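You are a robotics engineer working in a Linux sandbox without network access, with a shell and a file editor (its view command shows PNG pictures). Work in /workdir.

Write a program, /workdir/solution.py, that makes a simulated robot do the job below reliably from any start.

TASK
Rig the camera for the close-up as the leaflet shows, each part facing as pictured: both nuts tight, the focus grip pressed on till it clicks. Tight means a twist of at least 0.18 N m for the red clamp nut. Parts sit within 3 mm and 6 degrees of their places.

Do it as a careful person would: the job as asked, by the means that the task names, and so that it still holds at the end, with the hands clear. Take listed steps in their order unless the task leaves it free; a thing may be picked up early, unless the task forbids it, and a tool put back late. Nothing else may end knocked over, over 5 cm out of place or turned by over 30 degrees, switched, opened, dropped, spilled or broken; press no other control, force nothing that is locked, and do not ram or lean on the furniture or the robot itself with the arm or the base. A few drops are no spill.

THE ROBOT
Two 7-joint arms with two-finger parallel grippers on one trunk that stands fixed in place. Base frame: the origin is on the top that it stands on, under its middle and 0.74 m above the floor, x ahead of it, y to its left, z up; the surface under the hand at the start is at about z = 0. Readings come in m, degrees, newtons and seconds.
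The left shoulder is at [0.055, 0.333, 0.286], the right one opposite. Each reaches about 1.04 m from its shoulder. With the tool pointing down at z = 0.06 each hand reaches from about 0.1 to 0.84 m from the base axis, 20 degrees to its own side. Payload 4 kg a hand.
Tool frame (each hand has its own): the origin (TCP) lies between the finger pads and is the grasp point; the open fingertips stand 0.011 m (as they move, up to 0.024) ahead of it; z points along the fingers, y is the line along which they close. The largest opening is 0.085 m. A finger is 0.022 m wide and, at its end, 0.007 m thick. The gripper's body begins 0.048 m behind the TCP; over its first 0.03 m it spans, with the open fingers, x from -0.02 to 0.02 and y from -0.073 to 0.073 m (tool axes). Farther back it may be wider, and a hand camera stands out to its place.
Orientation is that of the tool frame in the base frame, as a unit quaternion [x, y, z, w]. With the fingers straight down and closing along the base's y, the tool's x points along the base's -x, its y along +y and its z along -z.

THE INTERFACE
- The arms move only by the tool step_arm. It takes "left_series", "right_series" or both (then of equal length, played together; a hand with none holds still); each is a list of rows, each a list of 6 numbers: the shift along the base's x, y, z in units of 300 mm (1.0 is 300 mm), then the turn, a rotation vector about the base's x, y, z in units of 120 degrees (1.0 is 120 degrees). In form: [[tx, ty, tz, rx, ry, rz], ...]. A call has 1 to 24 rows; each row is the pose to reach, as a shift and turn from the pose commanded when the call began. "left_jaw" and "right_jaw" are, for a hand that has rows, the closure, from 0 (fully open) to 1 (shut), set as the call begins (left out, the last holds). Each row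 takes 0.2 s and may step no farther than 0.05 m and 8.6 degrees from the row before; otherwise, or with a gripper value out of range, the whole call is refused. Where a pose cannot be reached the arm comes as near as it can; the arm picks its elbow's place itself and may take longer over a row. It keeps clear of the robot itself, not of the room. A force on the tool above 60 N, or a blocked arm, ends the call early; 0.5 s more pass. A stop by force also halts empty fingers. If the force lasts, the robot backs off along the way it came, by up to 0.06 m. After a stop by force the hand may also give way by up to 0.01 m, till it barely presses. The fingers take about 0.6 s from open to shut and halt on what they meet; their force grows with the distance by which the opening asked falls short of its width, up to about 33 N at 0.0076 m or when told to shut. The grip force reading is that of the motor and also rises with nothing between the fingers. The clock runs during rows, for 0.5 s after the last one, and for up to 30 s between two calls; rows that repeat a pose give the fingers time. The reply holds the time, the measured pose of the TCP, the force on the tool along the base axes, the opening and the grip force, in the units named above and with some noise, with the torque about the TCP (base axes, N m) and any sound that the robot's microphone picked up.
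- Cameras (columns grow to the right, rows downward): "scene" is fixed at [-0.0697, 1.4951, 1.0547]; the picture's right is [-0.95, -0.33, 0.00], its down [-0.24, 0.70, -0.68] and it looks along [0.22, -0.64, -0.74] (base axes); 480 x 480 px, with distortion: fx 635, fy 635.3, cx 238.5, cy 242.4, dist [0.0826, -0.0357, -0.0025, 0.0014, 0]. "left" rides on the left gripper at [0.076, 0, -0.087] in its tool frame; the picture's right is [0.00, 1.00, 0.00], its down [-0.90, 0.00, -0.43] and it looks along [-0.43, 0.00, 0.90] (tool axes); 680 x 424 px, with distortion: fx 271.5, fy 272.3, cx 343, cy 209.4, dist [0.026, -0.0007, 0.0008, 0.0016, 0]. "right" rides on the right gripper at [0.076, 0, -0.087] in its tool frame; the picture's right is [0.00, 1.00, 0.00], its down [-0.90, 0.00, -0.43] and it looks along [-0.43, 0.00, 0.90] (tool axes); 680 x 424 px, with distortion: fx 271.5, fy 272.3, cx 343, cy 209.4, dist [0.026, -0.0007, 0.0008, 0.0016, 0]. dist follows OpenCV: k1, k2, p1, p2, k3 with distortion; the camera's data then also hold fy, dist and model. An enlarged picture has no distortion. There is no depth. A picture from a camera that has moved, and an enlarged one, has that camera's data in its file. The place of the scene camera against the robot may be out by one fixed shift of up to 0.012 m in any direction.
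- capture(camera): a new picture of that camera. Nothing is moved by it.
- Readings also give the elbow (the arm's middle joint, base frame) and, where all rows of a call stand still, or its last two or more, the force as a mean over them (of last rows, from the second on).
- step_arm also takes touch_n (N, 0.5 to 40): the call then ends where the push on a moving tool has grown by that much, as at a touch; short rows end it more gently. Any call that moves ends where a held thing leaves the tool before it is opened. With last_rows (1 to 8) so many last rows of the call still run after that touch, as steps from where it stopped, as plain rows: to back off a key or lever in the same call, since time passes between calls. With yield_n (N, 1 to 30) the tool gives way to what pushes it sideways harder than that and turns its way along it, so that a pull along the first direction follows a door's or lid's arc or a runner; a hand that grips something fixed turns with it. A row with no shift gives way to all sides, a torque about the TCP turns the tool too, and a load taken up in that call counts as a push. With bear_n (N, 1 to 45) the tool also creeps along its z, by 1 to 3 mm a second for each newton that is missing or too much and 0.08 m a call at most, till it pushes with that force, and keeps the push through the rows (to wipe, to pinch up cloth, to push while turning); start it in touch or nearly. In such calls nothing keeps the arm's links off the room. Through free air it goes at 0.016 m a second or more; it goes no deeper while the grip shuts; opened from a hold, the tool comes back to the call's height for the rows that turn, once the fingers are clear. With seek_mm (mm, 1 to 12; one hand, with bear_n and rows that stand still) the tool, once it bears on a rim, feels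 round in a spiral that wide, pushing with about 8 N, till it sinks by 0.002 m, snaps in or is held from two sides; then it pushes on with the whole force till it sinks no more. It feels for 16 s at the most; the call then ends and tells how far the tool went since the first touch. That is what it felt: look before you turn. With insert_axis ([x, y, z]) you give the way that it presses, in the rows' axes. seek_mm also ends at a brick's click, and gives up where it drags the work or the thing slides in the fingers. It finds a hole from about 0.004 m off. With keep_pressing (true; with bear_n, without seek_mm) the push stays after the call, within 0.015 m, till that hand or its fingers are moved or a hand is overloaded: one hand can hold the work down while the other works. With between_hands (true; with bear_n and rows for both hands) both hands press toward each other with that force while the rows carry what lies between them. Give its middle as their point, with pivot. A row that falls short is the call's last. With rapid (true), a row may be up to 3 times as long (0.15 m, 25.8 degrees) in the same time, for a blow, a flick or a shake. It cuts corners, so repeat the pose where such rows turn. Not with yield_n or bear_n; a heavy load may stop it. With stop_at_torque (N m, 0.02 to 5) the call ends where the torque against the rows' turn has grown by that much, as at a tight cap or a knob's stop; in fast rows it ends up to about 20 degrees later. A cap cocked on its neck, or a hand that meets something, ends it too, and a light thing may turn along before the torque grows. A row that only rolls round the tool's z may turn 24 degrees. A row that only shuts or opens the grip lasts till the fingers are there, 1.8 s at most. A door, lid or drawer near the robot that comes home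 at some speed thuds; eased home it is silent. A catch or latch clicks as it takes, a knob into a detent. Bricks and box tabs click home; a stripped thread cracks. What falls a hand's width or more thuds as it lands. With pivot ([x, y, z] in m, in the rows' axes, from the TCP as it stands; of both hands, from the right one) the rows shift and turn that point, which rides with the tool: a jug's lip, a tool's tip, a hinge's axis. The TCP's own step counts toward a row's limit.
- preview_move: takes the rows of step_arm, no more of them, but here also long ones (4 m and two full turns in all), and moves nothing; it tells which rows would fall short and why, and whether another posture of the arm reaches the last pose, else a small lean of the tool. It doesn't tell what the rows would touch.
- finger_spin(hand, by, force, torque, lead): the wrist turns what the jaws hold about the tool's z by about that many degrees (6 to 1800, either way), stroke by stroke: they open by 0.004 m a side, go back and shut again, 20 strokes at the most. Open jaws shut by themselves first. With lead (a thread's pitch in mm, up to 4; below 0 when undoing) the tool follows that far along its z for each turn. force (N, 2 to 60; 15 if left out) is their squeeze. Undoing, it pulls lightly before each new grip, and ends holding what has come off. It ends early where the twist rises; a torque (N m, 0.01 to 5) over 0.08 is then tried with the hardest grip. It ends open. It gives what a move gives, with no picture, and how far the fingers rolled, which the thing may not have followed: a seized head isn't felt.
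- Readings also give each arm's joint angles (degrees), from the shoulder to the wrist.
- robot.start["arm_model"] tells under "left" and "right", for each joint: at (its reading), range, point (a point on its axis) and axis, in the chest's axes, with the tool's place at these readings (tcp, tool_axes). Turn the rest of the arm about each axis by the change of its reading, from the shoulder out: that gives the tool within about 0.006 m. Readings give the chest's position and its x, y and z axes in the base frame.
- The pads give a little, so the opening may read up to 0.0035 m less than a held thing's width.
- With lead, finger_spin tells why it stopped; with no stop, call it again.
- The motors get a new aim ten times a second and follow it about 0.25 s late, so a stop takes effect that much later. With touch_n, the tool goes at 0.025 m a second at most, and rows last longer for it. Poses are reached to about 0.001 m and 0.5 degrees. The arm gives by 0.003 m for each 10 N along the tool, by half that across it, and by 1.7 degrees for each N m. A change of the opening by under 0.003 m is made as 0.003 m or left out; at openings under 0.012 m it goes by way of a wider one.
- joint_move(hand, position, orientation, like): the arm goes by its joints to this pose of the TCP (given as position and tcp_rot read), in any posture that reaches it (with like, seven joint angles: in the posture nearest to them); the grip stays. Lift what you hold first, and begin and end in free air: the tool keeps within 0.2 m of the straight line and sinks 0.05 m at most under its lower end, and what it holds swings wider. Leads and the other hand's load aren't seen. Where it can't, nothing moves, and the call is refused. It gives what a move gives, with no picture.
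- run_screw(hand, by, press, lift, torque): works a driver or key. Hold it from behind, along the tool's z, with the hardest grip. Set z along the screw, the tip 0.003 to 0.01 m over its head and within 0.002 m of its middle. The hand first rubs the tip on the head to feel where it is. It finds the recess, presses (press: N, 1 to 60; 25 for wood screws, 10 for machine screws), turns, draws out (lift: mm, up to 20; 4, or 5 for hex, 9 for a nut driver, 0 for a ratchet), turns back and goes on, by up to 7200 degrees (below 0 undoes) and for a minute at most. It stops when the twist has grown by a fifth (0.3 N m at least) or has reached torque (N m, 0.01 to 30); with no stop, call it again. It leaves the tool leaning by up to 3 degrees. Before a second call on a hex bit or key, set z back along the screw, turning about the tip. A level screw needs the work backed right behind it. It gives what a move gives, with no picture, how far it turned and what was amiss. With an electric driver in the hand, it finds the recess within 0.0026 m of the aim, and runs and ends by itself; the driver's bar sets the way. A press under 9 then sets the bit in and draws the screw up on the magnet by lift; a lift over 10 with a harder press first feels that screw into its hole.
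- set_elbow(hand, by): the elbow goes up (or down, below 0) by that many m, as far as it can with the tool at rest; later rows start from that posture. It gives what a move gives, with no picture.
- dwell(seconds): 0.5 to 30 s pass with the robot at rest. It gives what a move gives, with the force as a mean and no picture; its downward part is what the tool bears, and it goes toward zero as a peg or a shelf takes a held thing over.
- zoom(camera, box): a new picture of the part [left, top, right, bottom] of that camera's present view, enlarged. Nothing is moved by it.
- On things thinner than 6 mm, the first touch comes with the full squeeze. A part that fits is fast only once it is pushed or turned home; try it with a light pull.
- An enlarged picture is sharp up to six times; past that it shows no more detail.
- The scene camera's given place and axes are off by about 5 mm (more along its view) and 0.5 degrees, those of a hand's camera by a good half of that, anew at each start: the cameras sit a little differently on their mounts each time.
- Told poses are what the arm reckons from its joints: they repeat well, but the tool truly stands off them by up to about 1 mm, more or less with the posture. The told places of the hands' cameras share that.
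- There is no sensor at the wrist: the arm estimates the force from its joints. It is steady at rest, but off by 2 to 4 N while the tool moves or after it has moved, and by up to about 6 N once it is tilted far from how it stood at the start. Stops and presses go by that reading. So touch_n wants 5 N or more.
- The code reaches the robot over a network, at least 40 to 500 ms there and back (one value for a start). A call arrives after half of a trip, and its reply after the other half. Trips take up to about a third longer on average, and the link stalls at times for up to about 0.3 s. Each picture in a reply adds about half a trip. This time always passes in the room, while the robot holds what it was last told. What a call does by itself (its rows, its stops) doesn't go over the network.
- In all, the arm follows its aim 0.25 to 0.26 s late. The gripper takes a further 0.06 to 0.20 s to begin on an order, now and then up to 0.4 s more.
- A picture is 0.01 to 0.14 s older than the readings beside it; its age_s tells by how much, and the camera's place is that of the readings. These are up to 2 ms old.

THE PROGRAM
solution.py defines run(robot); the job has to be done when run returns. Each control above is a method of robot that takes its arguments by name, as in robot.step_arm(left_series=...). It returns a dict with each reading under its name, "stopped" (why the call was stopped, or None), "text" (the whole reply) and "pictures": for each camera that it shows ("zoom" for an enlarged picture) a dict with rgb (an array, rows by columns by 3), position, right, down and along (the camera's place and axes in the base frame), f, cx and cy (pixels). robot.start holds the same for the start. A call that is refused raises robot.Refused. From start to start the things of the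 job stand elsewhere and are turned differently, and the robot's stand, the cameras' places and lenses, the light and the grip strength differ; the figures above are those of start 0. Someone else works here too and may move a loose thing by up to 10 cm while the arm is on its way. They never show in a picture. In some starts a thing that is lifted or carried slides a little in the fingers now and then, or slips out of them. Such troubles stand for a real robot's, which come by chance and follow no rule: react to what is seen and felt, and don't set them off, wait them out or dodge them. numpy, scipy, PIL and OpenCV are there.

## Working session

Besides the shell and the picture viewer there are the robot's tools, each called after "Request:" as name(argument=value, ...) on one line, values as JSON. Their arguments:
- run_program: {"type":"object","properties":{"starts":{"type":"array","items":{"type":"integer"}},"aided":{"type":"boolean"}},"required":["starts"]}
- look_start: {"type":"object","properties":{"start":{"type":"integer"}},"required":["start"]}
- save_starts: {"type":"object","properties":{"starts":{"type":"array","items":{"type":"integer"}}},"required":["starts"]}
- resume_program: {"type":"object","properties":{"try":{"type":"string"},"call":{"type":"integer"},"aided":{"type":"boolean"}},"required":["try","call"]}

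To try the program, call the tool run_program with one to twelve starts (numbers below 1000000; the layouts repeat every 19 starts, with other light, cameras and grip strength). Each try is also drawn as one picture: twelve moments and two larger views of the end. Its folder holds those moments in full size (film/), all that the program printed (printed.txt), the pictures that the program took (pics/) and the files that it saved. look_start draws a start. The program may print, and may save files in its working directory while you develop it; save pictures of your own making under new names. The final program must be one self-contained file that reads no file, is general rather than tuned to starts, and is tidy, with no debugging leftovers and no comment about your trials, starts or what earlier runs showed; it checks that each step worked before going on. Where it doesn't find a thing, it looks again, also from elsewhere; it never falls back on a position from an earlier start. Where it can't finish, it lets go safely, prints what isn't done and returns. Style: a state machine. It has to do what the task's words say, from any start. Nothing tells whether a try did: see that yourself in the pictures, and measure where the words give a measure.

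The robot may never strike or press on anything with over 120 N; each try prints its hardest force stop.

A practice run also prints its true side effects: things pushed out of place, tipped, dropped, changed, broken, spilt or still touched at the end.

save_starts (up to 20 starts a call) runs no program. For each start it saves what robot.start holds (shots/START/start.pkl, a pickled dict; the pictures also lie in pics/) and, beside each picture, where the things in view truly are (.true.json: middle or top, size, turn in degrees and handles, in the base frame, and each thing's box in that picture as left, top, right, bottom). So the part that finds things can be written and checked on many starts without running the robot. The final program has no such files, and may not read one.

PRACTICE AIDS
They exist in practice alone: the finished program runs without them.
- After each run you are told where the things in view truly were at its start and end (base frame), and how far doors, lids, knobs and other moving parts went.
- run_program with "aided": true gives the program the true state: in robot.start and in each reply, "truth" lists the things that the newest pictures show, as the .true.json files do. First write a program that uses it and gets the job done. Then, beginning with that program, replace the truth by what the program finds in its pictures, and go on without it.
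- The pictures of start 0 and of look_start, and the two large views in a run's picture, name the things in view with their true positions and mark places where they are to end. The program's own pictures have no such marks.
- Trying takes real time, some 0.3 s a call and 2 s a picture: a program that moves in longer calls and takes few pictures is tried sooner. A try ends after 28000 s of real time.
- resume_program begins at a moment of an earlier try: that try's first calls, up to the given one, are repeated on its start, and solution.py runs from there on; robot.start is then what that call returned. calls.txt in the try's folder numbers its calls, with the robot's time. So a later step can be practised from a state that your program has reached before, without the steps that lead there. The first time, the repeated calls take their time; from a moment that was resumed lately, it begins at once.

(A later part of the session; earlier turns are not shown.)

```bash
cd /workdir; cat w/src/70*.py
```

```text
# ---------------------------------------------------------------- moving and measuring

SURVEY_HEIGHT = 0.36
FIRST_STOPS = ((0.3, 60, 0), (0.55, 35, 12), (0.3, 10, 0), (0.55, -2, 12), (0.3, -35, 0))
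MORE_STOPS = ((0.56, -35, 15), (0.68, -55, 25), (0.45, -68, 0), (0.53, 70, 12), (0.3, 100, 0))
TOUCH = 7.0

# How freely a fit may move a thing that is expected to be so.
ASSEMBLED = slack(1.5, 1.5, 0.5, 0.15, 0.15, 0.6)
MEASURED = slack(0.3, 0.3, 0.1, 0.2, 0.2, 0.4)
SEATED = slack(0.8, 0.8, 3, 1.5, 1.5, 1.5)
TIPPING = slack(0.3, 0.3, 2, 3, 3, 0.4)
GRIPPED = slack(2, 0.5, 0.4, 0.3, 0.7, 0.5)
CARRIED = slack(0.3, 0.3, 0.8, 0.3, 1.2, 0.4)

# How a part may slide between the pads: down and aside (mm), round (degrees), the fit's freedom, and the doubt of it.
SLIDES = ([(down, 0, 0, slack(0.3, 0.3, 2, 0.3, 1, 0.4), 1.07) for down in (2.5, 5, 7.5, 10, 13, -3)]
          + [(0, aside, 0, slack(3, 0.3, 1, 0.3, 1, 0.4), 1.14) for aside in (-6, -3, 3, 6)]
          + [(down, 0, angle, slack(0.3, 0.3, 2, 0.3, 5, 0.4), 1.14) for down in (0, 4) for angle in (-12, -7, -3, 3, 7, 12)])


class Pilot:
    """Moves one arm at a time while the other rests, and measures things with its camera."""

    def __init__(self, robot):
        self.link = Link(robot)
        self.arms = [Arm(self.link, side) for side in ('left', 'right')]
        self.bench = Bench([arm.shoulder for arm in self.arms])
        self.planner = Planner(self.bench, self.arms)
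        self.part, self.held = None, None

    def load(self):
        """The held part's shape and its pose in the tool's frame, or None."""
        return None if self.held is None else (self.part.shape, self.held)

    def obstacles(self, *without):
        return self.bench.solids(*without, *([] if self.held is None else [self.part]))

    def follow(self, poses, width=None, **options):
        stopped = self.arm.play(poses, width, **options)
        if stopped:
            raise Setback(f'the {self.arm.side} arm stopped: {stopped}')

    def line(self, goal, pace=0.03, width=None, **options):
        """A straight move; pace is the length of a row."""
        self.follow(between(self.arm.aim, goal, pace), width, **options)

    def travel(self, goal, opening=FULL_OPENING):
        """Goes to the goal by a free way, with the part that the hand holds or else at this opening."""
        opening = opening if self.held is None else None
        poses = self.planner.route(self.arm, goal, opening or self.arm.width, self.obstacles(), self.load())
        if not poses:
            raise Setback('there is no free way')
        self.follow(poses, opening)
        self.arm.raise_elbow()

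    def rest_pose(self, arm):
        """Folded and high: the left arm turned aside, the right one no farther than the kit needs."""
        if arm.side == 'left':
            return arm.at_polar(0.3, 100, SURVEY_HEIGHT, 280)
        aside = self.bench.sled.frame[1, 3] - 0.62 - arm.shoulder[1]
        bearing = math.degrees(math.asin(np.clip(aside / 0.27, -0.87, 0.77)))
        return arm.at_polar(0.27, bearing, SURVEY_HEIGHT, bearing + 180)

    def park(self):
        self.travel(self.planner.rests[self.arm])

    def use(self, arm):
        if arm is not self.arm:
            self.park()
            self.arm = arm
        if arm.is_twisted():
            self.park()
            arm.untwist()

    def fold(self):
        """Raises both hands and draws the right one in, before anything is known of the table."""
        for self.arm in self.arms[::-1]:
            place = self.arm.polar(self.arm.tool)
            place[2] = SURVEY_HEIGHT
            self.line(self.arm.at_polar(*place), 0.04, FULL_OPENING)
            if self.arm.side == 'right':
                self.line(self.arm.at_polar(0.27, *place[1:]), 0.04)
            self.planner.rests[self.arm] = self.arm.tool

    def make_room(self):
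        """Turns the right arm out of the kit's part of the table."""
        left, right = self.arms
        self.arm = right
        self.follow(right.swing(right.tool, self.rest_pose(right)))
        right.raise_elbow()
        self.arm = left
        self.planner.rests = {arm: self.rest_pose(arm) for arm in self.arms}

    def look(self, points=None, margin=0.012):
        view = self.arm.look(points, margin)
        view.blockers += self.bench.robot
        return view

    def look_at(self, thing, margin=0.012):
        return self.look(apply(thing.frame, thing.shape.corners), margin)

    def near_pads(self, frame):
        """The part's corners at this pose, as far as they lie near the pads."""
        return np.clip(apply(frame, self.part.shape.corners), *(self.arm.tool[:3, 3] + side for side in both(0.09)))

    def hide_load(self, view):
        """The view with the held part counted among what blocks it."""
        if self.held is None:
            return view
        blockers = view.blockers + [(self.part.shape, view.tool @ self.held)]
        return View(view.rgb, view.frame, view.f, *view.centre, blockers, view.tool)

    def look_across(self, thing, tool, margin):
        """A picture of the thing with the hand turned a quarter from this pose, as a list of one or none."""
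        roll = (self.arm.posture(tool) or [np.zeros(7)])[0][6] * self.arm.sign
        side = self.planner.vantage(self.arm, thing.centre, 0.11, yaw_and_lean(tool)[0] + math.copysign(90, roll),
                                    self.obstacles())
        if side is None:
            return []
        self.travel(side)
        return [self.look_at(thing, margin)]

    def tour(self, stops, turned=0):
        """Whole pictures from high stops (radius, bearing, lean) of the left arm that lie over the kit."""
        self.use(self.arms[0])
        views = []
        for radius, bearing, lean in stops:
            tool = self.arm.at_polar(radius, bearing, SURVEY_HEIGHT + 0.01, bearing + 180 + turned, 0, lean)
            over_kit = all(-0.4 < tool[1, 3] - sled.frame[1, 3] < 0.5 for sled in self.bench.all_of('sled'))
            if over_kit and self.planner.reaches(self.arm, tool):
                self.travel(tool)
                views.append(self.look())
        return views

    def circle(self, target, distance, turns, points=None):
        """Pictures of a place with the hand turned by each of the angles from its middle roll."""
        bearing, views = self.arm.polar(shift(target))[1], []
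        for angle in turns:
            tool = self.planner.vantage(self.arm, target, distance, bearing + 180 + angle, self.obstacles(), self.load())
            if tool is not None:
                self.travel(tool)
                views.append(self.hide_load(self.look(points)))
        return views

    def calibrate_on(self, thing, earlier=()):
        """Finds how the camera sits on the hand, from pictures all round a thing."""
        height = self.bench.top_of(thing) - thing.centre[2]
        points = thing.centre + np.clip(apply(thing.frame, thing.shape.corners) - thing.centre, -0.08, 0.08)
        views = self.circle(thing.centre, height + 0.06, (-135, -45, 45, 135), points)
        views += self.circle(thing.centre, height + 0.17, (90, -90), points)
        if len(views) >= 3:
            frame, self.arm.correction = calibrate(
                self.bench.pieces(thing), thing.frame, views + list(earlier), self.arm.correction, 8 * MM,
                self.obstacles(*self.bench.family(thing)))
            thing.put(frame, thing.host)
            self.arm.calibrated = thing is self.bench.sled

    def refit(self, thing, views, reach, freedom, *without):
        """Fits a thing with all that is mounted on it; gives its pose and the share of its edges that were found."""
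        members = [member for member in self.bench.family(thing) if member not in without]
        pieces = [(member.shape, inverse(thing.frame) @ member.frame) for member in members]
        others = self.obstacles(*members)
        frame = fit(pieces, thing.frame, views, reach, freedom, others)
        found = edges_of(pieces, frame, views, MM, others)
        return frame, np.concatenate([edges.matched for edges in found]).mean() if found else 0.0

    def measure_sled(self, views, reach, *without):
        """Follows the sled where it has shifted a little; tells whether it was made out."""
        sled = self.bench.sled
        frame, share = self.refit(sled, views, reach, ASSEMBLED, *without)
        note('sled', share, difference(sled.frame, frame) * 1e3)
        if share > 0.4:
            sled.put(frame)
        return share > 0.4

    def find_sled(self):
        """Looks for the sled round the place where it last stood."""
        sled = self.bench.sled
        before, middle = sled.frame, sled.frame[:2, 3]
        views = self.circle(sled.centre, self.bench.top_of(sled) + 0.15, (-80, 0, 80))
        guesses = Sweep(views, middle - 0.14, middle + 0.14, 0.17).search(sled.shape, np.eye(4), 360, 3)
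        matches = []
        for guess in [before] + [frame for _, frame in guesses]:
            sled.put(guess)
            matches.append(self.refit(sled, views, 8 * MM, ON_TABLE))
        frame, share = max(matches, key=lambda match: match[1])
        note('find sled', share, difference(before, frame) * 1e3)
        sled.put(frame if share > 0.35 else before)
        if share <= 0.35:
            raise Setback('the sled is not in sight')

    def fit_load(self, view, held, reach, freedom):
        """Fits the held part, which turns about the pads; its pose is given and returned in the tool's frame."""
        pads = pose(z=fingertip(self.arm.width) - 8 * MM)
        pieces = [(self.part.shape, inverse(pads) @ held)]
        frame = fit(pieces, view.tool @ pads, [view], reach, freedom, self.obstacles(self.part), view.tool[:3, :3])
        return inverse(view.tool) @ frame @ inverse(pads) @ held

    def judge_load(self, view, held):
        return judge(self.part.shape, view.tool @ held, [view], self.obstacles(self.part))

    def rate_load(self, view, held):
        """How well a picture bears out a pose in the hand, with weight on the edges that a slide would move."""
        edges = find_edges(view, self.part.shape, view.tool @ held, MM, self.obstacles(self.part))
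        if edges is None:
            return 0.0
        telling, verdict = np.abs(edges.normals @ view.tool[:3, 1]) < 0.7, self.judge_load(view, held)
        return (verdict.edges + edges.matched[telling].sum() / (telling.sum() + 1)) * (0.3 + 0.7 * verdict.colours)

    def track_load(self, view):
        """The held part's pose in the tool's frame, where it may have slid; of a rod no end is in view."""
        best = self.fit_load(view, self.held, 1.5 * MM, CARRIED)
        rating, pads = self.rate_load(view, best), UP * (fingertip(self.arm.width) - 8 * MM)
        for down, aside, angle, freedom, doubt in SLIDES if self.part.kind != 'rod' else ():
            slide = shift((-view.tool[2, :3] * [down, 0, down] + [aside, 0, 0]) * MM)
            held = self.fit_load(view, swivelled(slide @ self.held, pads, (0, 1, 0), angle), 2.5 * MM, freedom)
            rival = self.rate_load(view, held) / doubt
            if rival > rating:
                best, rating = held, rival
        note('load', self.judge_load(view, best), rating, (best[:3, 3] - self.held[:3, 3]) * 1e3, np.degrees(difference(self.held, best)[3:]))
        return best

    def is_tipped(self, bar, view):
        """Whether the bar has been pushed askew on its seat."""
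        before, level = bar.frame, self.refit(bar, [view], 1.5 * MM, MEASURED)[1]
        fits = []
        for angle in (0, -4, 4, -8, 8):
            bar.put(before @ turn((1, 0, 0), angle), bar.host)
            fits.append(self.refit(bar, [view], 2.5 * MM, TIPPING))
        bar.put(before, bar.host)
        frame, share = max(fits, key=lambda pair: pair[1])
        note('bar', level, share, apart(before, frame))
        return apart(before, frame)[1] > 2.2 and share > level + 0.1

    def appraise(self, part, goal, views):
        """The verdict on a part that was left at its goal, and its pose: on its seat, or perched on the guides."""
        shape, others, guide = part.shape, self.obstacles(part), KINDS[part.kind].guide * MM
        starts = [raised(goal, guide * share) for share in (0.25, 0.5, 1)]
        for axis, sign in product((1,) if part.kind in ('rod', 'lens') else (0, 1), (-1, 1)):
            angle = min(math.degrees(guide / 1.5 / (shape.high - shape.low)[1 - axis]), 12)
            starts.append(raised(goal, min(guide / 3, 8 * MM)) @ turn(np.eye(3)[axis], sign * angle))
        frames = [fit(alone(shape), goal, views, 3 * MM, SEATED, others)]
        frames += [fit(alone(shape), start, views, 5 * MM, ASKEW, others) for start in starts]
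        seated, *rivals = [(judge(shape, frame, views, others), frame) for frame in frames]
        rival = max(rivals, key=lambda match: match[0].score)
        note('appraise', seated[0], (inverse(goal) @ seated[1])[:3, 3] * 1e3, rival[0], (inverse(goal) @ rival[1])[:3, 3] * 1e3, apart(goal, rival[1])[1])
        return rival if rival[0].edges > seated[0].edges + 0.1 and rival[0].score > seated[0].score else seated
```

```bash
cd /workdir; cat w/src/80*.py
```

```text
# ---------------------------------------------------------------- the job

HOSTS = {host for _, host, _ in LEAFLET}
FASTENED = ('nut', 'grip')
SURROUNDS = Shape([box(both(45), both(45), (-15, 20), DARK)]).corners
FEELERS = ((0, 0), (0, 0), (1.1, 0), (-1.1, 0), (0, 0.9), (0, -0.9), (2.4, 0), (-2.4, 0), (4, 0), (-4, 0))
NUT_TORQUE, NUT_PITCH, PRESS_FORCE = 0.3, 1.0, 36.0
PATIENCE, MOST_ROUNDS, MOST_REVIEWS = 10, 24, 4


class Job(Pilot):
    """The state machine; each state is a method that returns the next state."""

    def __init__(self, robot):
        super().__init__(robot)
        self.fitted, self.origins = {}, {}
        self.step, self.move, self.lost_at = None, None, None
        self.setbacks, self.rounds, self.fastenings = Counter(), Counter(), Counter()
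        self.attempts, self.searches, self.reviews, self.review_due = 0, 0, 0, False

    def run(self):
        state = self.survey
        while state:
            try:
                state = state()
            except Setback as setback:
                print(f'{state.__name__}: {setback}')
                self.setbacks[self.step] += 1
                state = self.recover if self.setbacks[self.step] < PATIENCE else self.finish

    # Finding things

    def survey(self):
        """Finds the sled and the kit, and how the left camera sits on its hand."""
        self.fold()
        views = self.tour(FIRST_STOPS, 40 * self.setbacks[None])
        shape = SHAPES['sled']
        guess = Sweep(views, (0.2, -0.1), (0.5, 0.8), 0.17).search(shape, np.eye(4), 360, 1)[0][1]
        frame, self.arm.correction = calibrate(alone(shape), guess, views, self.arm.correction, 8 * MM)
        if judge(shape, frame, views).score < KINDS['sled'].proof:
            raise Setback('the sled is not in sight')
        self.bench.things = [Thing('sled', frame)]
        self.make_room()
        views += self.tour(MORE_STOPS)
        self.travel(tool_pose((frame[0, 3] + 0.05, frame[1, 3], SURVEY_HEIGHT), 180, (0, 30)))
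        views.append(self.look())
        self.calibrate_on(self.bench.sled, views)
        self.bench.map_table(self.bench.recognise_all(views))
        return self.search if any(self.bench.missing(kind) for kind, _, _ in LEAFLET) else self.choose

    def search(self):
        """Looks over the whole table for what is missing, from other sides than before."""
        self.searches += 1
        views = self.tour(FIRST_STOPS + MORE_STOPS, 70 * (-1) ** self.searches)
        for rack in self.bench.all_of('card rack') if any(self.bench.missing(kind) for kind in CARDS) else ():
            views += self.circle(rack.centre, 0.16, (-110, 0, 110), apply(rack.frame, rack.shape.corners * 1.5))
        self.bench.recognise_all(views, 0.8)
        note('searched', [kind for kind in KINDS if self.bench.missing(kind)])
        if self.step is not None and not self.candidates():
            kind = LEAFLET[self.step][0]
            self.bench.fallen.add(kind)
            self.bench.recognise_all(views, 0.8)
            if not self.candidates():
                raise Setback(f'the {kind} is not in sight')
        return self.choose

    def lose(self, place, fallen):
        """Forgets where the part is, so that it will be looked for round this place."""
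        self.bench.things.remove(self.part)
        self.held, self.lost_at = None, place * [1, 1, 0]
        if fallen:
            self.bench.fallen.add(self.part.kind)
            self.review_due = True

    def look_round(self):
        """Looks for a part round the place where it was lost."""
        place, self.lost_at = self.lost_at, None
        self.bench.refresh(self.circle(place, 0.2, (-110, 0, 110)), place)
        note('looked round', [kind for kind in KINDS if self.bench.missing(kind)], [(t.kind, t.centre * 1e3, tilt_of(t.frame)) for t in self.bench.all_of(self.part.kind)])
        return self.choose

    # Choosing and taking a part

    def candidates(self):
        """The parts that could serve for the present step; one that already lies on the rig comes first."""
        parts = [part for part in self.bench.all_of(LEAFLET[self.step][0]) if part not in self.fitted.values()]
        return [part for part in parts if part.host] or parts

    def choose(self):
        """Plans the next move toward the leaflet's first open step."""
        if self.lost_at is not None:
            return self.look_round
        if self.review_due and self.reviews < MOST_REVIEWS:
            return self.review
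        self.step = next((step for step in range(len(LEAFLET)) if step not in self.fitted), None)
        self.rounds[self.step] += 1
        if self.step is None or self.rounds[self.step] > MOST_ROUNDS:
            return self.finish
        parts = self.candidates()
        if not parts:
            return self.search
        self.part = parts[0]
        if self.part.host and self.is_home(self.part.frame):
            return self.examine
        moves = [move for move in (self.planner.plan(part, *self.seat()) for part in parts) if move]
        if not moves and self.setbacks[self.step]:
            moves = [move for move in (self.planner.clearing(part, *self.seat()) for part in parts) if move]
        if not moves:
            self.planner.failed.clear()
            if self.part.host:
                self.part.put(self.goal(), self.part.host)
            else:
                self.lose(self.part.centre, False)
            raise Setback(f'no hand can take the {self.part.kind}')
        self.move = min(moves, key=lambda move: move.cost)
        self.part = self.move.part
        self.use(self.move.arm)
        if not self.arm.calibrated:
            self.calibrate_on(self.bench.sled if self.move.host else self.part)
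        return self.inspect

    def seat(self):
        """What the present step's part goes on, and its pose in that thing's frame."""
        _, host, place = LEAFLET[self.step]
        return self.bench.all_of(host)[0], shift(np.array(place) * MM)

    def goal(self):
        host, seat = self.seat()
        return host.frame @ seat

    def rule_out(self, frame, reason=''):
        """Keeps the planner from choosing the present grasp again at this pose of the part; gives the setback."""
        self.planner.failed.append((self.arm, self.move.grasp, frame))
        return Setback(reason)

    def inspect(self):
        """Measures the part closely, just before taking it."""
        move, part = self.move, self.part
        hover = raised(part.frame @ move.grasp.tool, BACK_OFF, move.entry.way)
        if not self.planner.route(self.arm, hover, move.entry.opening, self.obstacles()):
            raise self.rule_out(part.frame, f'there is no free way to the {part.kind}')
        spins = not KINDS[part.kind].period and abs(part.frame[2, 2]) > 0.99
        views = [] if spins else self.look_across(part, hover, 0.02)
        self.travel(hover, move.entry.opening)
        views.append(self.look_at(part, 0.02))
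        verdict, frame = self.bench.locate(part.kind, Sweep(views, part.centre - 0.04, part.centre + 0.04, 0.16), part)
        latest = judge(part.shape, frame, views[-1:], self.obstacles(part))
        note('inspect', verdict, latest, apart(frame, part.frame), frame[:3, 3] * 1e3)
        if verdict.score < 0.36 or verdict.colours < 0.3 or latest.score < 0.3:
            self.bench.rejected.append((part.kind, part.frame))
            self.lose(part.centre, part.host is not None)
            raise Setback(f'the {part.kind} is not where it was')
        if spins and frame[2, 2] * part.frame[2, 2] > 0.99:
            frame = swivelled(frame, frame[:3, 3], UP, yaw_of(part.frame) - yaw_of(frame))
        distance, angle = apart(frame, part.frame)
        part.put(frame, part.host)
        move.entry = self.planner.entry(self.arm, part, frame, move.grasp)
        return self.grasp if move.entry and distance < 0.015 and angle < 20 else self.choose

    def grasp(self):
        """Closes the fingers on the part and lifts it clear."""
        move, arm, part = self.move, self.arm, self.part
        tool = part.frame @ move.grasp.tool
        self.line(raised(tool, BACK_OFF - 0.01, move.entry.way), width=move.entry.opening)
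        stopped = arm.play(between(arm.aim, tool, 0.005), touch_n=TOUCH)
        if stopped and apart(arm.tool, tool)[0] > 2 * MM:
            raise self.rule_out(part.frame, f'the fingers met something on their way to the {part.kind}')
        arm.set_width(0)
        note('gripped', stopped, arm.width, arm.reading('grip_force'), difference(tool, arm.tool) * 1e3)
        if not self.is_gripped():
            raise Setback(f'the fingers did not close on the {part.kind}')
        view = self.look(self.near_pads(part.frame))
        held = self.fit_load(view, inverse(move.grasp.tool), 3 * MM, GRIPPED)
        note('in hand', self.judge_load(view, held), (held - inverse(move.grasp.tool))[:3, 3] * 1e3, np.degrees(difference(inverse(move.grasp.tool), held)[3:]))
        if self.judge_load(view, held).edges < 0.5 and self.setbacks[self.step] < 3:
            raise Setback(f'the {part.kind} does not sit in the hand as it should')
        self.held = held
        if not part.host:
            self.origins[part] = part.frame
        top = raised(arm.aim, move.entry.straight)
        self.follow(between(arm.aim, top, 0.008) + between(top, raised(top, BACK_OFF / 2, move.entry.way), 0.02))
        return self.carry

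    def is_gripped(self):
        width = self.move.grasp.width
        return max(width - 4.5 * MM, 1.5 * MM) < self.arm.width < width + 2.5 * MM

    # Putting it in its place

    def seat_tool(self, height):
        """The tool's pose that holds the part this high over its goal."""
        return raised(self.move.goal, height) @ inverse(self.held)

    def mouth(self):
        """How high over its goal the part meets its guides."""
        return KINDS[self.part.kind].guide * MM if self.move.host else self.move.exit.straight - 6 * MM

    def watch_load(self, *more):
        """A picture of the held part and of further points, and the part's pose in the hand by that picture."""
        if not self.is_gripped():
            raise Setback(f'the {self.part.kind} has left the hand')
        view = self.look(np.vstack([self.near_pads(self.arm.tool @ self.held), *more]))
        return view, self.track_load(view)

    def carry(self):
        """Brings the part high over its goal and makes sure of the sled and of the part's seat in the hand."""
        move, low = self.move, self.mouth() + 0.02
        over = self.bench.top_of(self.bench.sled, self.part) + 0.015 - move.goal[2, 3] - self.part.shape.low[2]
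        high = move.host and over > low and self.planner.reaches(self.arm, self.seat_tool(over))
        self.travel(self.seat_tool(over if high else low))
        self.held = self.watch_load()[1]
        if move.host and not self.measure_sled([self.hide_load(self.look(apply(move.goal, SURROUNDS * 1.8)))], 5 * MM):
            self.find_sled()
            fittings = self.planner.fittings(self.part, *self.seat(), (self.arm, move.grasp))
            self.move = fittings[0] if fittings else self.way_back()
            self.travel(self.seat_tool(self.mouth() + 0.02))
        self.line(self.seat_tool(self.mouth() + 0.02), 0.02)
        self.attempts = 0
        return self.align

    def way_back(self):
        """The move that returns the held part to where it was taken from, if the hand can; else the present move."""
        move, origin = self.move, self.origins[self.part]
        straight = 0.022 if self.part.kind in CARDS else 0.012
        access = self.planner.access(self.arm, self.part.shape, origin, move.grasp, self.obstacles(), PICK_MARGINS, straight)
        return replace(move, host=None, seat=origin, exit=access) if access else move

    def align(self):
        """Measures the held part and its seat in one picture, just above the guides."""
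        move = self.move
        self.line(self.seat_tool(self.mouth() + 0.006), 0.005, touch_n=TOUCH)
        view, self.held = self.watch_load(apply(raised(move.goal, self.mouth() / 2), SURROUNDS))
        if move.host:
            view = self.hide_load(view)
            if not self.measure_sled([view], 2.5 * MM):
                raise Setback('the sled is not where it was')
            if move.host.host:
                frame, share = self.refit(move.host, [view], 1.5 * MM, MEASURED)
                note('host', share, difference(move.host.frame, frame) * 1e3)
                move.host.put(frame, move.host.host)
        return self.insert

    def insert(self):
        """Lowers the part into its guides; each new attempt feels for them a little farther aside."""
        arm, mouth = self.arm, self.mouth()
        drop = KINDS[self.part.kind].drop * MM if self.move.host else 0.0
        aside = self.seat_tool(0)[:3, :2] @ FEELERS[self.attempts] * [MM, MM, 0]
        above, entered, seated = (shift(aside) @ self.seat_tool(height)
                                  for height in (mouth + 0.004, max(mouth - 0.005, drop), drop))
        self.line(above, 0.01)
        stopped = arm.play(between(above, entered, 0.0015) + between(entered, seated, 0.003), touch_n=TOUCH)
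        short = arm.tool[2, 3] - seated[2, 3]
        note('inserted', self.attempts, stopped, difference(seated, arm.tool) * 1e3, arm.reading('wrist_force'))
        if not self.is_gripped():
            raise Setback(f'the {self.part.kind} has left the hand')
        if not self.move.host:
            return self.release if short < 0.007 else self.retry
        if short > max(mouth - 0.005 - drop, 0.002):
            return self.retry
        if short > 0.004:
            stopped = arm.play(between(arm.aim, seated, 0.002), touch_n=2 * TOUCH)
            note('pushed', stopped, difference(seated, arm.tool) * 1e3)
        return self.settle

    def settle(self):
        """Makes sure, before letting go, that the part went in and that neither it nor the bar gave way instead."""
        move, corners = self.move, self.part.shape.corners
        on_bar = move.host.kind == 'bar'
        view, held = self.watch_load(*([apply(move.host.frame, move.host.shape.corners)] if on_bar else []))
        rise = (apply(view.tool @ held, corners) - apply(move.goal, corners))[:, 2].max()
        note('settle', rise * 1e3 - KINDS[self.part.kind].drop)
        if rise > (KINDS[self.part.kind].drop + 5.5) * MM and self.setbacks[self.step] < 2:
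            return self.retry
        return self.retry if on_bar and self.is_tipped(move.host, self.hide_load(view)) else self.release

    def retry(self):
        """Lifts the part off the rim that it has met."""
        self.attempts += 1
        self.lift(self.mouth() + 0.006)
        if self.attempts == len(FEELERS):
            raise Setback(f'the {self.part.kind} does not go in')
        return self.align

    def lift(self, height):
        aim = self.arm.aim
        self.line(raised(aim, max(self.seat_tool(height)[2, 3] - aim[2, 3], 0.005)), 0.006)

    def release(self):
        """Opens the fingers and backs off."""
        move = self.move
        self.arm.set_width(move.exit.opening)
        self.held = None
        self.part.put(self.goal() if move.host else move.goal, move.host)
        self.line(raised(self.arm.aim, BACK_OFF, move.exit.way), 0.015)
        return self.verify if move.host else self.choose

    # Fastening

    def tighten(self):
        """Runs the nut down, centring the hand between turns, till the twist has stopped it twice running."""
        self.use(self.move.arm)
        arm, stops, opening = self.arm, 0, 0.042
        tool = raised(self.move.goal @ self.move.grasp.tool, -2.5 * MM)
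        self.travel(raised(tool, 0.045), opening)
        self.line(tool, 0.005, touch_n=TOUCH)
        for _ in range(9):
            reply = self.link.call('finger_spin', hand=arm.side, by=120 if stops else 720, torque=NUT_TORQUE, lead=NUT_PITCH)
            arm.forget_aim()
            note('spin', (arm.tool - tool)[:3, 3] * 1e3, reply['text'])
            stops = stops + 1 if 'twist' in (reply['stopped'] or '') else 0
            arm.set_width(opening)
            if stops == 2:
                self.fastenings[self.step] += 1
                self.line(raised(arm.aim, BACK_OFF), 0.015)
                return self.verify
            self.line(tool_pose(tool[:3, 3], yaw_and_lean(arm.tool)[0]), 0.01)
        raise Setback('the nut does not come tight')

    def press(self):
        """Presses the focus grip on with the shut fingertips till it is heard to snap in."""
        self.use(self.move.arm)
        top = raised(self.goal(), self.part.shape.high[2] + fingertip(0))
        tool = tool_pose(top[:3, 3], yaw_and_lean(self.move.goal @ self.move.grasp.tool)[0])
        self.travel(raised(tool, 0.04), 0.0)
        self.line(raised(tool, 0.012), 0.01, touch_n=TOUCH)
        force = PRESS_FORCE + 4 * bool(self.setbacks[self.step])
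        stopped = self.arm.play(between(self.arm.aim, raised(tool, -0.016), 0.0015), touch_n=force)
        note('pressed', stopped, difference(tool, self.arm.tool) * 1e3, self.arm.reading('wrist_force'), self.link.heard)
        self.line(raised(tool, BACK_OFF - 0.02), 0.012, FULL_OPENING / 2)
        if 'snap' not in self.link.heard and 'click' not in self.link.heard:
            raise Setback('the focus grip did not click')
        self.fastenings[self.step] += 1
        return self.verify

    # Checking

    def is_home(self, frame):
        """Whether the part would be on its seat at this pose; one that is yet to be fastened may stand higher."""
        offset = inverse(self.goal()) @ frame
        if self.part.kind in FASTENED and not self.fastenings[self.step]:
            offset[2, 3] = max(offset[2, 3] - 0.007, min(offset[2, 3], 0))
        angle = apart(offset, np.eye(4))[1] if KINDS[self.part.kind].period else tilt_of(offset)
        return np.linalg.norm(offset[:3, 3]) < 3 * MM and angle < 5

    def measure_fitted(self, views):
        self.measure_sled(views, 3 * MM, self.part)
        return self.appraise(self.part, self.goal(), views)

    def verify(self):
        """Looks whether the part sits on its seat."""
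        part = self.part
        views = [self.look_at(part, 0.04)]
        if part.kind in HOSTS or part.kind == 'rod':
            views += self.look_across(part, self.arm.tool, 0.04)
        verdict, frame = self.measure_fitted(views)
        return self.accept(frame) if self.is_home(frame) and verdict.edges > 0.6 and verdict.colours > 0.3 else self.examine

    def examine(self):
        """Looks all round a part that may not be on its seat; if it is not, it will be taken again."""
        part = self.part
        self.use(self.arms[0] if self.arms[0].posture(tool_pose(raised(self.goal(), 0.15)[:3, 3], 180)) else self.arm)
        distance = self.bench.top_of(part) - part.centre[2] + 0.08
        views = self.circle(part.centre, distance, (-110, 0, 110), apply(part.frame, part.shape.corners * 1.3))
        verdict, frame = self.measure_fitted(views)
        fastenings = self.fastenings[self.step]
        if verdict.edges < 0.42 or verdict.colours < 0.25:
            self.fastenings[self.step] = 0
            self.lose(part.centre, True)
            raise Setback(f'the {part.kind} is not on its seat')
        if self.is_home(frame) or fastenings > 1:
            return self.accept(frame)
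        if fastenings:
            return self.fasten()
        part.put(frame, part.host)
        raise Setback(f'the {part.kind} sits askew')

    def fasten(self):
        return self.tighten if self.part.kind == 'nut' else self.press

    def accept(self, frame):
        """Counts the step as done once its part is fast; gives the next state."""
        part = self.part
        if part.kind in FASTENED and not self.fastenings[self.step]:
            return self.fasten()
        part.put(frame if part.kind in HOSTS else self.goal(), part.host)
        self.fitted[self.step] = part
        self.review_due |= len(self.fitted) == len(LEAFLET)
        return self.choose

    def review(self):
        """Looks over the rig after a fall and at the end, and opens the step of a part that has left its seat."""
        self.reviews, self.review_due = self.reviews + 1, False
        sled = self.bench.sled
        self.use(self.arms[0])
        views = self.circle(sled.centre, self.bench.top_of(sled) + 0.08, (-100, 0, 100))
        if not self.measure_sled(views, 4 * MM):
            self.find_sled()
        for step, part in reversed(self.fitted.items()):
            if part.kind not in FASTENED + ('rod', 'clamp') and len(self.bench.family(part)) == 1:
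                self.step, self.part = step, part
                verdict, frame = self.appraise(part, self.goal(), views)
                if verdict.extent > 0.6 and (verdict.edges < 0.45 or not self.is_home(frame)):
                    del self.fitted[step]
                    self.review_due = True
                    return self.examine
        return self.choose

    # Setbacks and the end

    def recover(self):
        """Gets the hand clear after a setback, and takes up the work again."""
        arm = self.arm
        arm.forget_aim()
        if not self.bench.stands:
            return self.survey
        if self.held is not None and self.is_gripped():
            self.lift(self.mouth() + 0.02)
            if self.move.host and self.setbacks[self.step] % 2 == 0:
                self.rule_out(self.origins[self.part])
                self.move = self.way_back()
            return self.carry
        if self.held is not None:
            self.lose(arm.tool[:3, 3], True)
        self.back_off()
        return self.choose

    def back_off(self):
        """Opens the fingers a little and draws the hand back from whatever it is near."""
        arm = self.arm
        if not self.planner.is_free(arm, arm.tool, arm.width, self.obstacles(), 0.014):
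            arm.set_width(min(arm.width + 0.012, FULL_OPENING))
            self.line(raised(arm.aim, 0.06, -arm.tool[:3, 2]), 0.015)

    def set_down(self):
        """Leaves the held part where it was taken from or, failing that, on what lies under it."""
        arm = self.arm
        with suppress(Setback):
            self.travel(raised(self.origins[self.part], 0.03) @ inverse(self.held))
        arm.play(between(arm.aim, raised(arm.aim, -arm.aim[2, 3]), 0.004), touch_n=TOUCH)
        self.part.put(arm.tool @ self.held)
        self.held = None

    def finish(self):
        """Leaves the hands empty and clear, and tells what is not done."""
        undone = [LEAFLET[step][0] for step in range(len(LEAFLET)) if step not in self.fitted]
        print('not fitted: ' + ', '.join(undone) if undone else 'the camera is rigged')
        with suppress(Setback):
            self.arm.forget_aim()
            if self.held is not None and self.is_gripped():
                self.set_down()
            self.held = None
            self.back_off()
            self.park()
        return None


def run(robot):
    Job(robot).run()
```

```bash
cd /workdir; cat w/dbg.py; cat w/build.sh; cat w/n.sh; cat w/ed.py; cat w/show.py; cat /tmp/cfg.py; ls runs | tail -12; ls w
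```

```text
# ---- development harness (not part of the final program)
import os, pickle, time, re, traceback, resource, builtins
np.set_printoptions(precision=1, suppress=True, linewidth=200)
JOB = None
START = int(re.findall(r'start(\d+)', os.getcwd())[-1])
COUNT = dict(calls=0, looks=0)
def brief(t): return ' | '.join(l for l in t.split('\n') if not re.match(r'(left_|right_|chest|time_s)', l) and 'joints allow' not in l)
def note(*a):
    def f(v):
        if isinstance(v, Verdict): return f'[e{v.edges:.2f} c{v.colours:.2f} x{v.extent:.1f} s{v.score:.2f}]'
        if isinstance(v, (float, np.floating)): return f'{v:.3f}' if abs(v) > .1 else f'{v:.4f}'
        if isinstance(v, tuple): return '(' + ' '.join(f(x) for x in v) + ')'
        if isinstance(v, str): return brief(v)
        return re.sub(r'\s+', ' ', str(v))
    with open('notes.txt', 'a') as o: builtins.print(f"  c{COUNT['calls']} v{COUNT['looks']}", *map(f, a), file=o)
def print(*a, **k):
    note('!!', *a); builtins.print(f"c{COUNT['calls']} s{JOB.step}", *[str(x)[:110] for x in a], flush=True)
_call = Link.call
def call(self, name, **k):
    r = _call(self, name, **k); COUNT['calls'] += 1
    with open('log.txt', 'a') as f:
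        sd = JOB.arm.side
        f.write(f"{COUNT['calls']} t={self.reply['time_s']} {STATE[0]} {name} { {a: (len(b) if 'series' in a else round(b, 2) if isinstance(b, float) else b) for a, b in k.items()} } p={self.reply[sd+'_position']} F={self.reply[sd+'_wrist_force']} w={self.reply[sd+'_grip_width']} q={self.reply[sd+'_joint angles']} {brief(r['text']) if name != 'zoom' else ''}\n")
    if 'heard' in r['text']: note('HEARD', STATE[0], r['text'])
    return r
Link.call = call
_look = Pilot.look
def look(self, *a, **k):
    v = _look(self, *a, **k); COUNT['looks'] += 1
    os.makedirs('my', exist_ok=True); n = f"my/{COUNT['looks']:03d}"
    cv2.imwrite(n + '.png', v.rgb[..., ::-1])
    th = self.bench.things
    pickle.dump((v.frame, v.f, v.centre, [v.tool], dict(width=self.arm.width, side=self.arm.side, corr=self.arm.correction, held=self.held,
        part=th.index(self.part) if self.part in th else None, things=[(t.kind, t.frame, th.index(t.host) if t.host in th else None) for t in th],
        stands=[f for _, f in self.bench.stands], fallen=set(self.bench.fallen), state=STATE[0], step=self.step, truth=self.link.reply.get('truth'))), open(n + '.pkl', 'wb'))
    return v
Pilot.look = look
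STATE = ['']
def traced(name):
    f = getattr(Job, name)
    def g(self):
        STATE[0] = name
        if name == 'inspect':
            m = self.move
            note(f"== t={self.link.reply['time_s']:.0f} step {self.step} {m.part.kind} {m.arm.side} l{180-tilt_of(m.part.frame@m.grasp.tool):.0f}/{180-tilt_of(m.goal@m.grasp.tool):.0f} tilt {tilt_of(m.part.frame):.0f}/{tilt_of(m.goal):.0f} w{m.grasp.width*1e3:.0f} open {m.entry.opening*1e3:.0f}/{m.exit.opening*1e3:.0f} cost {m.cost:.1f} {'' if m.host else 'STAGE'}")
        return f(self)
    g.__name__ = name
    setattr(Job, name, g)
_carry = Job.carry
def carry(self):
    where = DROPS.get(START, {}).get(self.step)
    if where is not None and self.move.host:
        del DROPS[START][self.step]
        goal = self.seat_tool(max(self.mouth() + 0.02, self.bench.top_of(self.bench.sled, self.part) + 0.015 - self.move.goal[2, 3] - self.part.shape.low[2]))
        poses = self.planner.route(self.arm, goal, self.arm.width, self.obstacles(), self.load())
        n = max(2, int(len(poses) * where))
        self.follow(poses[:n])
        self.arm.play(poses[n:n + 2] or [self.arm.aim], min(self.arm.width + 0.012, FULL_OPENING))
        self.arm.set_width(0)
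        raise Setback('TEST DROP of the ' + self.part.kind)
    return _carry(self)
Job.carry = carry
for n in ('survey', 'choose', 'search', 'look_round', 'inspect', 'grasp', 'carry', 'align', 'insert', 'settle', 'retry', 'tighten', 'press', 'release', 'verify', 'examine', 'recover', 'review', 'finish'):
    if hasattr(Job, n): traced(n)
_cal = Pilot.calibrate_on
def cal(self, thing, *a):
    _cal(self, thing, *a); note('calibrated', self.arm.side, thing.kind, difference(np.eye(4), self.arm.correction) * 1e3, thing.frame[:3, 3] * 1e3, yaw_of(thing.frame))
Pilot.calibrate_on = cal
def run(robot):
    global JOB
    JOB = Job(robot)
    for s in range(len(LEAFLET)):
        if START in STEPS and s not in STEPS[START]: JOB.fitted[s] = Thing('nut', np.eye(4))
    t = time.process_time()
    try: JOB.run()
    except Exception: note(traceback.format_exc()); builtins.print(traceback.format_exc()[-500:])
    builtins.print('END', JOB.link.reply['time_s'], COUNT, 'cpu', round(time.process_time() - t), 'MB', resource.getrusage(resource.RUSAGE_SELF).ru_maxrss // 1024)
STEPS, DROPS = {}, {}
#!/bin/bash
# usage: build.sh [extra files...]
cd /workdir
cat w/src/*.py "$@" > solution.py
python3 -c "import ast;ast.parse(open('solution.py').read())"
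#!/bin/bash
# usage: n.sh RUN fromcall tocall [grep -v pattern]
awk -v a=$2 -v b=$3 '{c=substr($1,2)+0; if(c>=a&&c<=b)print}' /workdir/runs/$1/notes.txt | sed -E 's/^  //; s/stopped in row ([0-9]+) \((left|right) hand\): the force on the tool changed[^[]*/touch@\1 /; s/stopped: the twist.*/TWIST/; s/\[ /[/g; s/ \]/]/g; s/-0\.([] ])/0\1/g; s/([0-9])\.([] ])/\1\2/g' | grep -Ev "${4:-XXXX}" | cut -c1-170
def sub(f, a, b, n=1):
    p='/workdir/w/src/'+f; s=open(p).read()
    assert s.count(a)>=1, (f,a)
    if n==1: assert s.count(a)==1, (f,a,s.count(a))
    open(p,'w').write(s.replace(a,b))
def cut(f, a, b, new):
    p='/workdir/w/src/'+f; s=open(p).read()
    assert s.count(a)==1, (f,a,s.count(a))
    i=s.index(a); j=s.index(b,i+1) if b else len(s)
    open(p,'w').write(s[:i]+new+s[j:])
G,P,V,B,A,L,T,J='10_geometry.py 20_parts.py 30_vision.py 40_bench.py 50_arm.py 60_planner.py 70_pilot.py 80_job.py'.split()
exec(open('/workdir/w/ld.py').read())
def view(run,n):
    p=f'/workdir/runs/{run}/my/{n:03d}'; fr,f,c,bl,d=pickle.load(open(p+'.pkl','rb'))
    v=View(cv2.imread(p+'.png')[...,::-1].copy(),fr,f,c[0],c[1],[(gripper_shape(round(d['width']*1e3),1.5),bl[0])]); v.d=d; v.tool=bl[0]
    v.solids=[(SHAPES[k],(bl[0]@d['held'] if i==d['part'] and d['held'] is not None else f)) for i,(k,f,h) in enumerate(d['things'])]
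    return v
def overlay(v,sc=1):
    img=cv2.resize(v.rgb,(680*sc,424*sc)) if tuple(v.size)!=(680*sc,424*sc) else v.rgb.copy()
    k=img.shape[1]/v.size[0]
    allS=v.solids+[(gripper_shape(round(v.d['width']*1e3)),v.tool)]
    for i,(sh,fr) in enumerate(allS):
        px=np.linalg.norm(apply(fr,sh.middle)-v.eye)/v.f
        p,_=sh.outline(apply(inverse(fr),v.eye),max(5*px,sh.radius/200)); p=apply(fr,p); p=p[v.inside(v.project(p))]
        p=p[~hidden(v.eye,p,allS[:i]+allS[i+1:])]
        for q in v.project(p):
            x,y=int(round((q[0]+.5)*k-.5)),int(round((q[1]+.5)*k-.5))
            img[y:y+2,x:x+2]=(255,0,255) if i==v.d['part'] else (0,255,255) if i==len(allS)-1 else (0,255,0)
    return img
if __name__=='__main__':
    raw=sys.argv[1]=='-r'; a=sys.argv[1+raw:]; ims=[]
    for x in a:
        if not x.isdigit(): run=x; continue
        v=view(run,int(x)); im=cv2.resize(v.rgb,(680,424)) if raw else overlay(v)
        cv2.putText(im,f"{run[:3]}/{run[9:]} v{x} {v.d['state']}",(4,14),0,.5,(255,255,0)); ims.append(im)
    save('/workdir/w/a.png',grid(ims,2 if len(ims)<5 else 3))
STEPS = {20: [0,1,2,3], 21: [6,7,8], 22: [7,9,10], 23: [11,12,13], 24: [7,14,15], 25: [7,14,16,18], 26: [7,14,17,6], 27: [0,1,2,4], 28: [11,12,6], 29: [7,8,10]}
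DROPS = {20: {0:.3,1:.6,2:.3,3:.6}, 21: {6:.3,7:.3,8:.4}, 22: {9:.3,10:.4}, 23: {11:.3,12:.4,13:.6}, 24: {14:.3,15:.4}, 25: {16:.3,18:.4}, 26: {17:.4,6:.6}, 27: {4:.4}, 28: {11:.7}, 29: {8:.7,10:.7}}
021_start7
021_start8
022_start20
022_start21
022_start22
022_start23
022_start24
022_start25
022_start26
022_start27
022_start28
022_start29
a.png
b.png
base.py
build.sh
dbg.py
ed.py
exp_survey.py
exp_t.py
fit2.py
fit3.py
fit4.py
fitdims.py
ld.py
lint.py
models0.py
mont.py
n.sh
o1.txt
o2.txt
o3.txt
rect.py
scenes0.png
scenes1.png
show.py
src
src_v1
src_v2
t_bench.py
t_fall.py
t_held.py
t_insp.py
t_load.py
t_map.py
t_plan.py
t_post.py
t_slide.py
t_sweep.py
t_sweep2.py
tri.py
```

```bash
cd /workdir; cat w/t_insp.py; cat w/t_plan.py; cat w/t_fall.py; ls runs/022_start25
```

```text
exec(open('/workdir/w/show.py').read().split("if __name__")[0])
class FakeP(Pilot):
    def __init__(s,v):
        s.bench=Bench([np.array([.06,.33,0]),np.array([.06,-.33,0])]); T=[Thing(k,f) for k,f,h in v.d['things']]
        for t,(k,f,h) in zip(T,v.d['things']):
            if h is not None: t.put(f,T[h]) if T[h].host is None or True else 0
        for _ in range(3):
            for t,(k,f,h) in zip(T,v.d['things']):
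                if h is not None: t.put(f,T[h])
        s.bench.things=T; s.bench.stands=[(SHAPES['leaflet stand'],f) for f in v.d['stands']]; s.part=T[v.d['part']] if v.d['part'] is not None else None; s.held=None
LOG=[]
def note(*a): LOG.append(a)
def groups(run,state):
    n=len(glob.glob(f'/workdir/runs/{run}/my/*.pkl')); g=[]
    for i in range(1,n+2):
        d=pickle.load(open(f'/workdir/runs/{run}/my/{i:03d}.pkl','rb'))[4] if i<=n else None
        if g and (d is None or d['state']!=state or d['part']!=g[0].d['part'] or len(g)==2 and state=='inspect'): yield g; g=[]
        if d and d['state']==state: v=view(run,i); v.n=i; g.append(v)
def fv(v): return f'e{v.edges:.2f} c{v.colours:.2f} s{v.score:.2f}'
if __name__=='__main__':
  for run in sys.argv[2:]:
    t0=time.time(); lo=[]
    if sys.argv[1]=='i':
      for g in groups(run,'inspect'):
        p=FakeP(g[-1]); part=p.part; b=p.bench
        v0,f0=likeliest(b.matches(part.kind,part.frame,g,8*MM,b.solids(part)))
        v1,f1=b.locate(part.kind,Sweep(g,part.centre-.04,part.centre+.04,.16),part)
        b.fallen.add(part.kind)
        v2,f2=b.locate(part.kind,Sweep(g,part.centre-.04,part.centre+.04,.16),part)
        d1,d2=apart(f0,f1),apart(f0,f2); lo.append(f'{part.kind[:4]} {v1.score:.2f}')
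        if max(d1[0],d2[0])>.0005 or tilt_of(f2)>1 or v1.score<.45 or (KINDS[part.kind].period==360 and apart(f1,part.frame)[1]>20): print(run[9:],g[-1].n,part.kind,fv(v0),'|',fv(v1),f'{d1[0]*1e3:.1f} {d1[1]:.0f} |',fv(v2),f'{d2[0]*1e3:.1f} {d2[1]:.0f} tilt {tilt_of(f2):.0f}',flush=True)
    else:
      for g in groups(run,'verify'):
        p=FakeP(g[-1]); part=p.part; p.measure_sled(g,3*MM,part); goal=part.frame
        v,f=p.appraise(part,goal,g); a=LOG[-1]; d=apart(goal,f); lo.append(f'{part.kind[:4]} {v.edges:.2f}/{a[3].edges:.2f}')
        if v.edges<.66 or d[0]>.0016 or d[1]>2.5: print(run[9:],g[-1].n,part.kind,fv(a[1]),'rival',fv(a[3]),'->',(inverse(goal)@f)[:3,3].round(4)*1e3,f'{d[1]:.1f}',flush=True)
    print(run,f'{time.time()-t0:.0f}s',len(lo))
exec(open('/workdir/w/t_map.py').read().split("if __name__")[0])
class Rob:
    def __init__(s,n): s.start=pickle.load(open(f'/workdir/shots/{n}/start.pkl','rb'))
def park(arm,y):
    az=100 if arm.side=='left' else math.degrees(math.asin(np.clip((y-0.62+0.33)/0.27,-0.87,0.77)))
    return arm.at_polar(0.3 if arm.side=='left' else .27,az,.36,az+180)
def setpose(arm,t):
    arm.link.reply={**arm.link.reply,arm.side+'_position':t[:3,3],arm.side+'_tcp_rot':Rotation.from_matrix(t[:3,:3]).as_quat(),arm.side+'_joint angles':(arm.posture(t) or [np.zeros(7)])[0]}; arm.aim=t
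for s in map(int,sys.argv[1:]):
    b=bench(s); link=Link(Rob(s)); arms=[Arm(link,'left'),Arm(link,'right')]
    for a in arms: setpose(a,park(a,b.sled.frame[1,3]))
    P=Planner(b,arms); out=[]; t0=time.time(); last=arms[0]
    for kind,hk,at in LEAFLET:
        for rep in range(4):
            parts=[t for t in b.all_of(kind) if t.host is None]
            if not parts: out.append(f'{kind}:MISSING'); break
            host=b.all_of(hk)[0]; seat=shift(np.array(at)*MM)
            ms=[m for m in (P.plan(p,host,seat) for p in parts) if m]
            if not ms: ms=[m for m in (P.clearing(p,host,seat) for p in parts) if m]
            if not ms:
                out.append(f'{kind}:NOPLAN({len(P.fittings(parts[0],host,seat))})'); parts[0].put(host.frame@seat,host); break
            m=min(ms,key=lambda m:m.cost); fl=''
            if m.arm is not last:
                if not P.route(last,P.rests[last],.085,b.solids()): fl+=' NOPARK'
                setpose(last,P.rests[last]); last=m.arm
            tool=m.part.frame@m.grasp.tool
            if not P.route(m.arm,raised(tool,BACK_OFF,m.entry.way),m.entry.opening,b.solids()): fl+=' NOROUTE1'
            setpose(m.arm,raised(raised(tool,m.entry.straight),BACK_OFF,m.entry.way))
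            hov=raised(m.goal@m.grasp.tool,m.exit.straight+KINDS[kind].drop*MM)
            if not P.route(m.arm,hov,m.grasp.width,b.solids(m.part),(m.part.shape,inverse(m.grasp.tool))): fl+=' NOROUTE2'
            setpose(m.arm,raised(m.goal@m.grasp.tool,BACK_OFF,m.exit.way))
            if m.cost>.9 or fl or not m.host: out.append(f"{m.part.kind}:{m.arm.side[0]}{'' if m.host else ' STAGE'} l{180-tilt_of(m.part.frame@m.grasp.tool):.0f} w{m.grasp.width*1e3:.0f} c{m.cost:.1f} q{m.arm.posture(tool)[0][6]:.0f}{fl}")
            m.part.put(m.goal,m.host)
            if m.host: break
    print(s,f'{time.time()-t0:.0f}s',' | '.join(out),flush=True)
exec(open('/workdir/w/t_plan.py').read().split("for s in map(int")[0])
rng=np.random.default_rng(int(sys.argv[1])); s=int(sys.argv[1]); only=sys.argv[2:]
b=bench(s); link=Link(Rob(s)); arms=[Arm(link,'left'),Arm(link,'right')]
for a in arms: setpose(a,park(a,b.sled.frame[1,3]))
P=Planner(b,arms); done=set()
for kind,hk,at in LEAFLET:
    if not [t for t in b.all_of(kind) if t.host is None]: continue
    part=[t for t in b.all_of(kind) if t.host is None][0]; host=b.all_of(hk)[0]; seat=shift(np.array(at)*MM)
    if kind not in done and (not only or kind in only):
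        done.add(kind); b.fallen={kind}; out=[]; t0=time.time()
        for spin in (STANDING,)*(kind in('rod','lens'))+KINDS[kind].falls:
            for _ in range(500):
                fr=pose(rng.uniform(.1,.42),b.sled.centre[1]+rng.uniform(-.3,.3),0,rng.uniform(0,360))@lying(kind,spin)
                if nearest_gap(apply(fr,coarse_skin(part.shape)),b.solids(part),.008)>=.008: break
            part.put(fr); seq=[]
            for rep in range(5):
                m=P.plan(part,host,seat)
                if not m: seq.append('NONE'); break
                seq.append(f"{m.arm.side[0]}{180-tilt_of(part.frame@m.grasp.tool):.0f}/{180-tilt_of(m.goal@m.grasp.tool):.0f}")
                if m.host: break
                part.put(m.goal)
            out.append(f"{spin}: {' '.join(seq)}".replace(', ',','))
        print(kind,f'{time.time()-t0:.0f}s',' | '.join(out),flush=True)
    part.put(host.frame@seat,host)
calls.txt
film
film.png
log.txt
my
notes.txt
pics
printed.txt
solution.py
```

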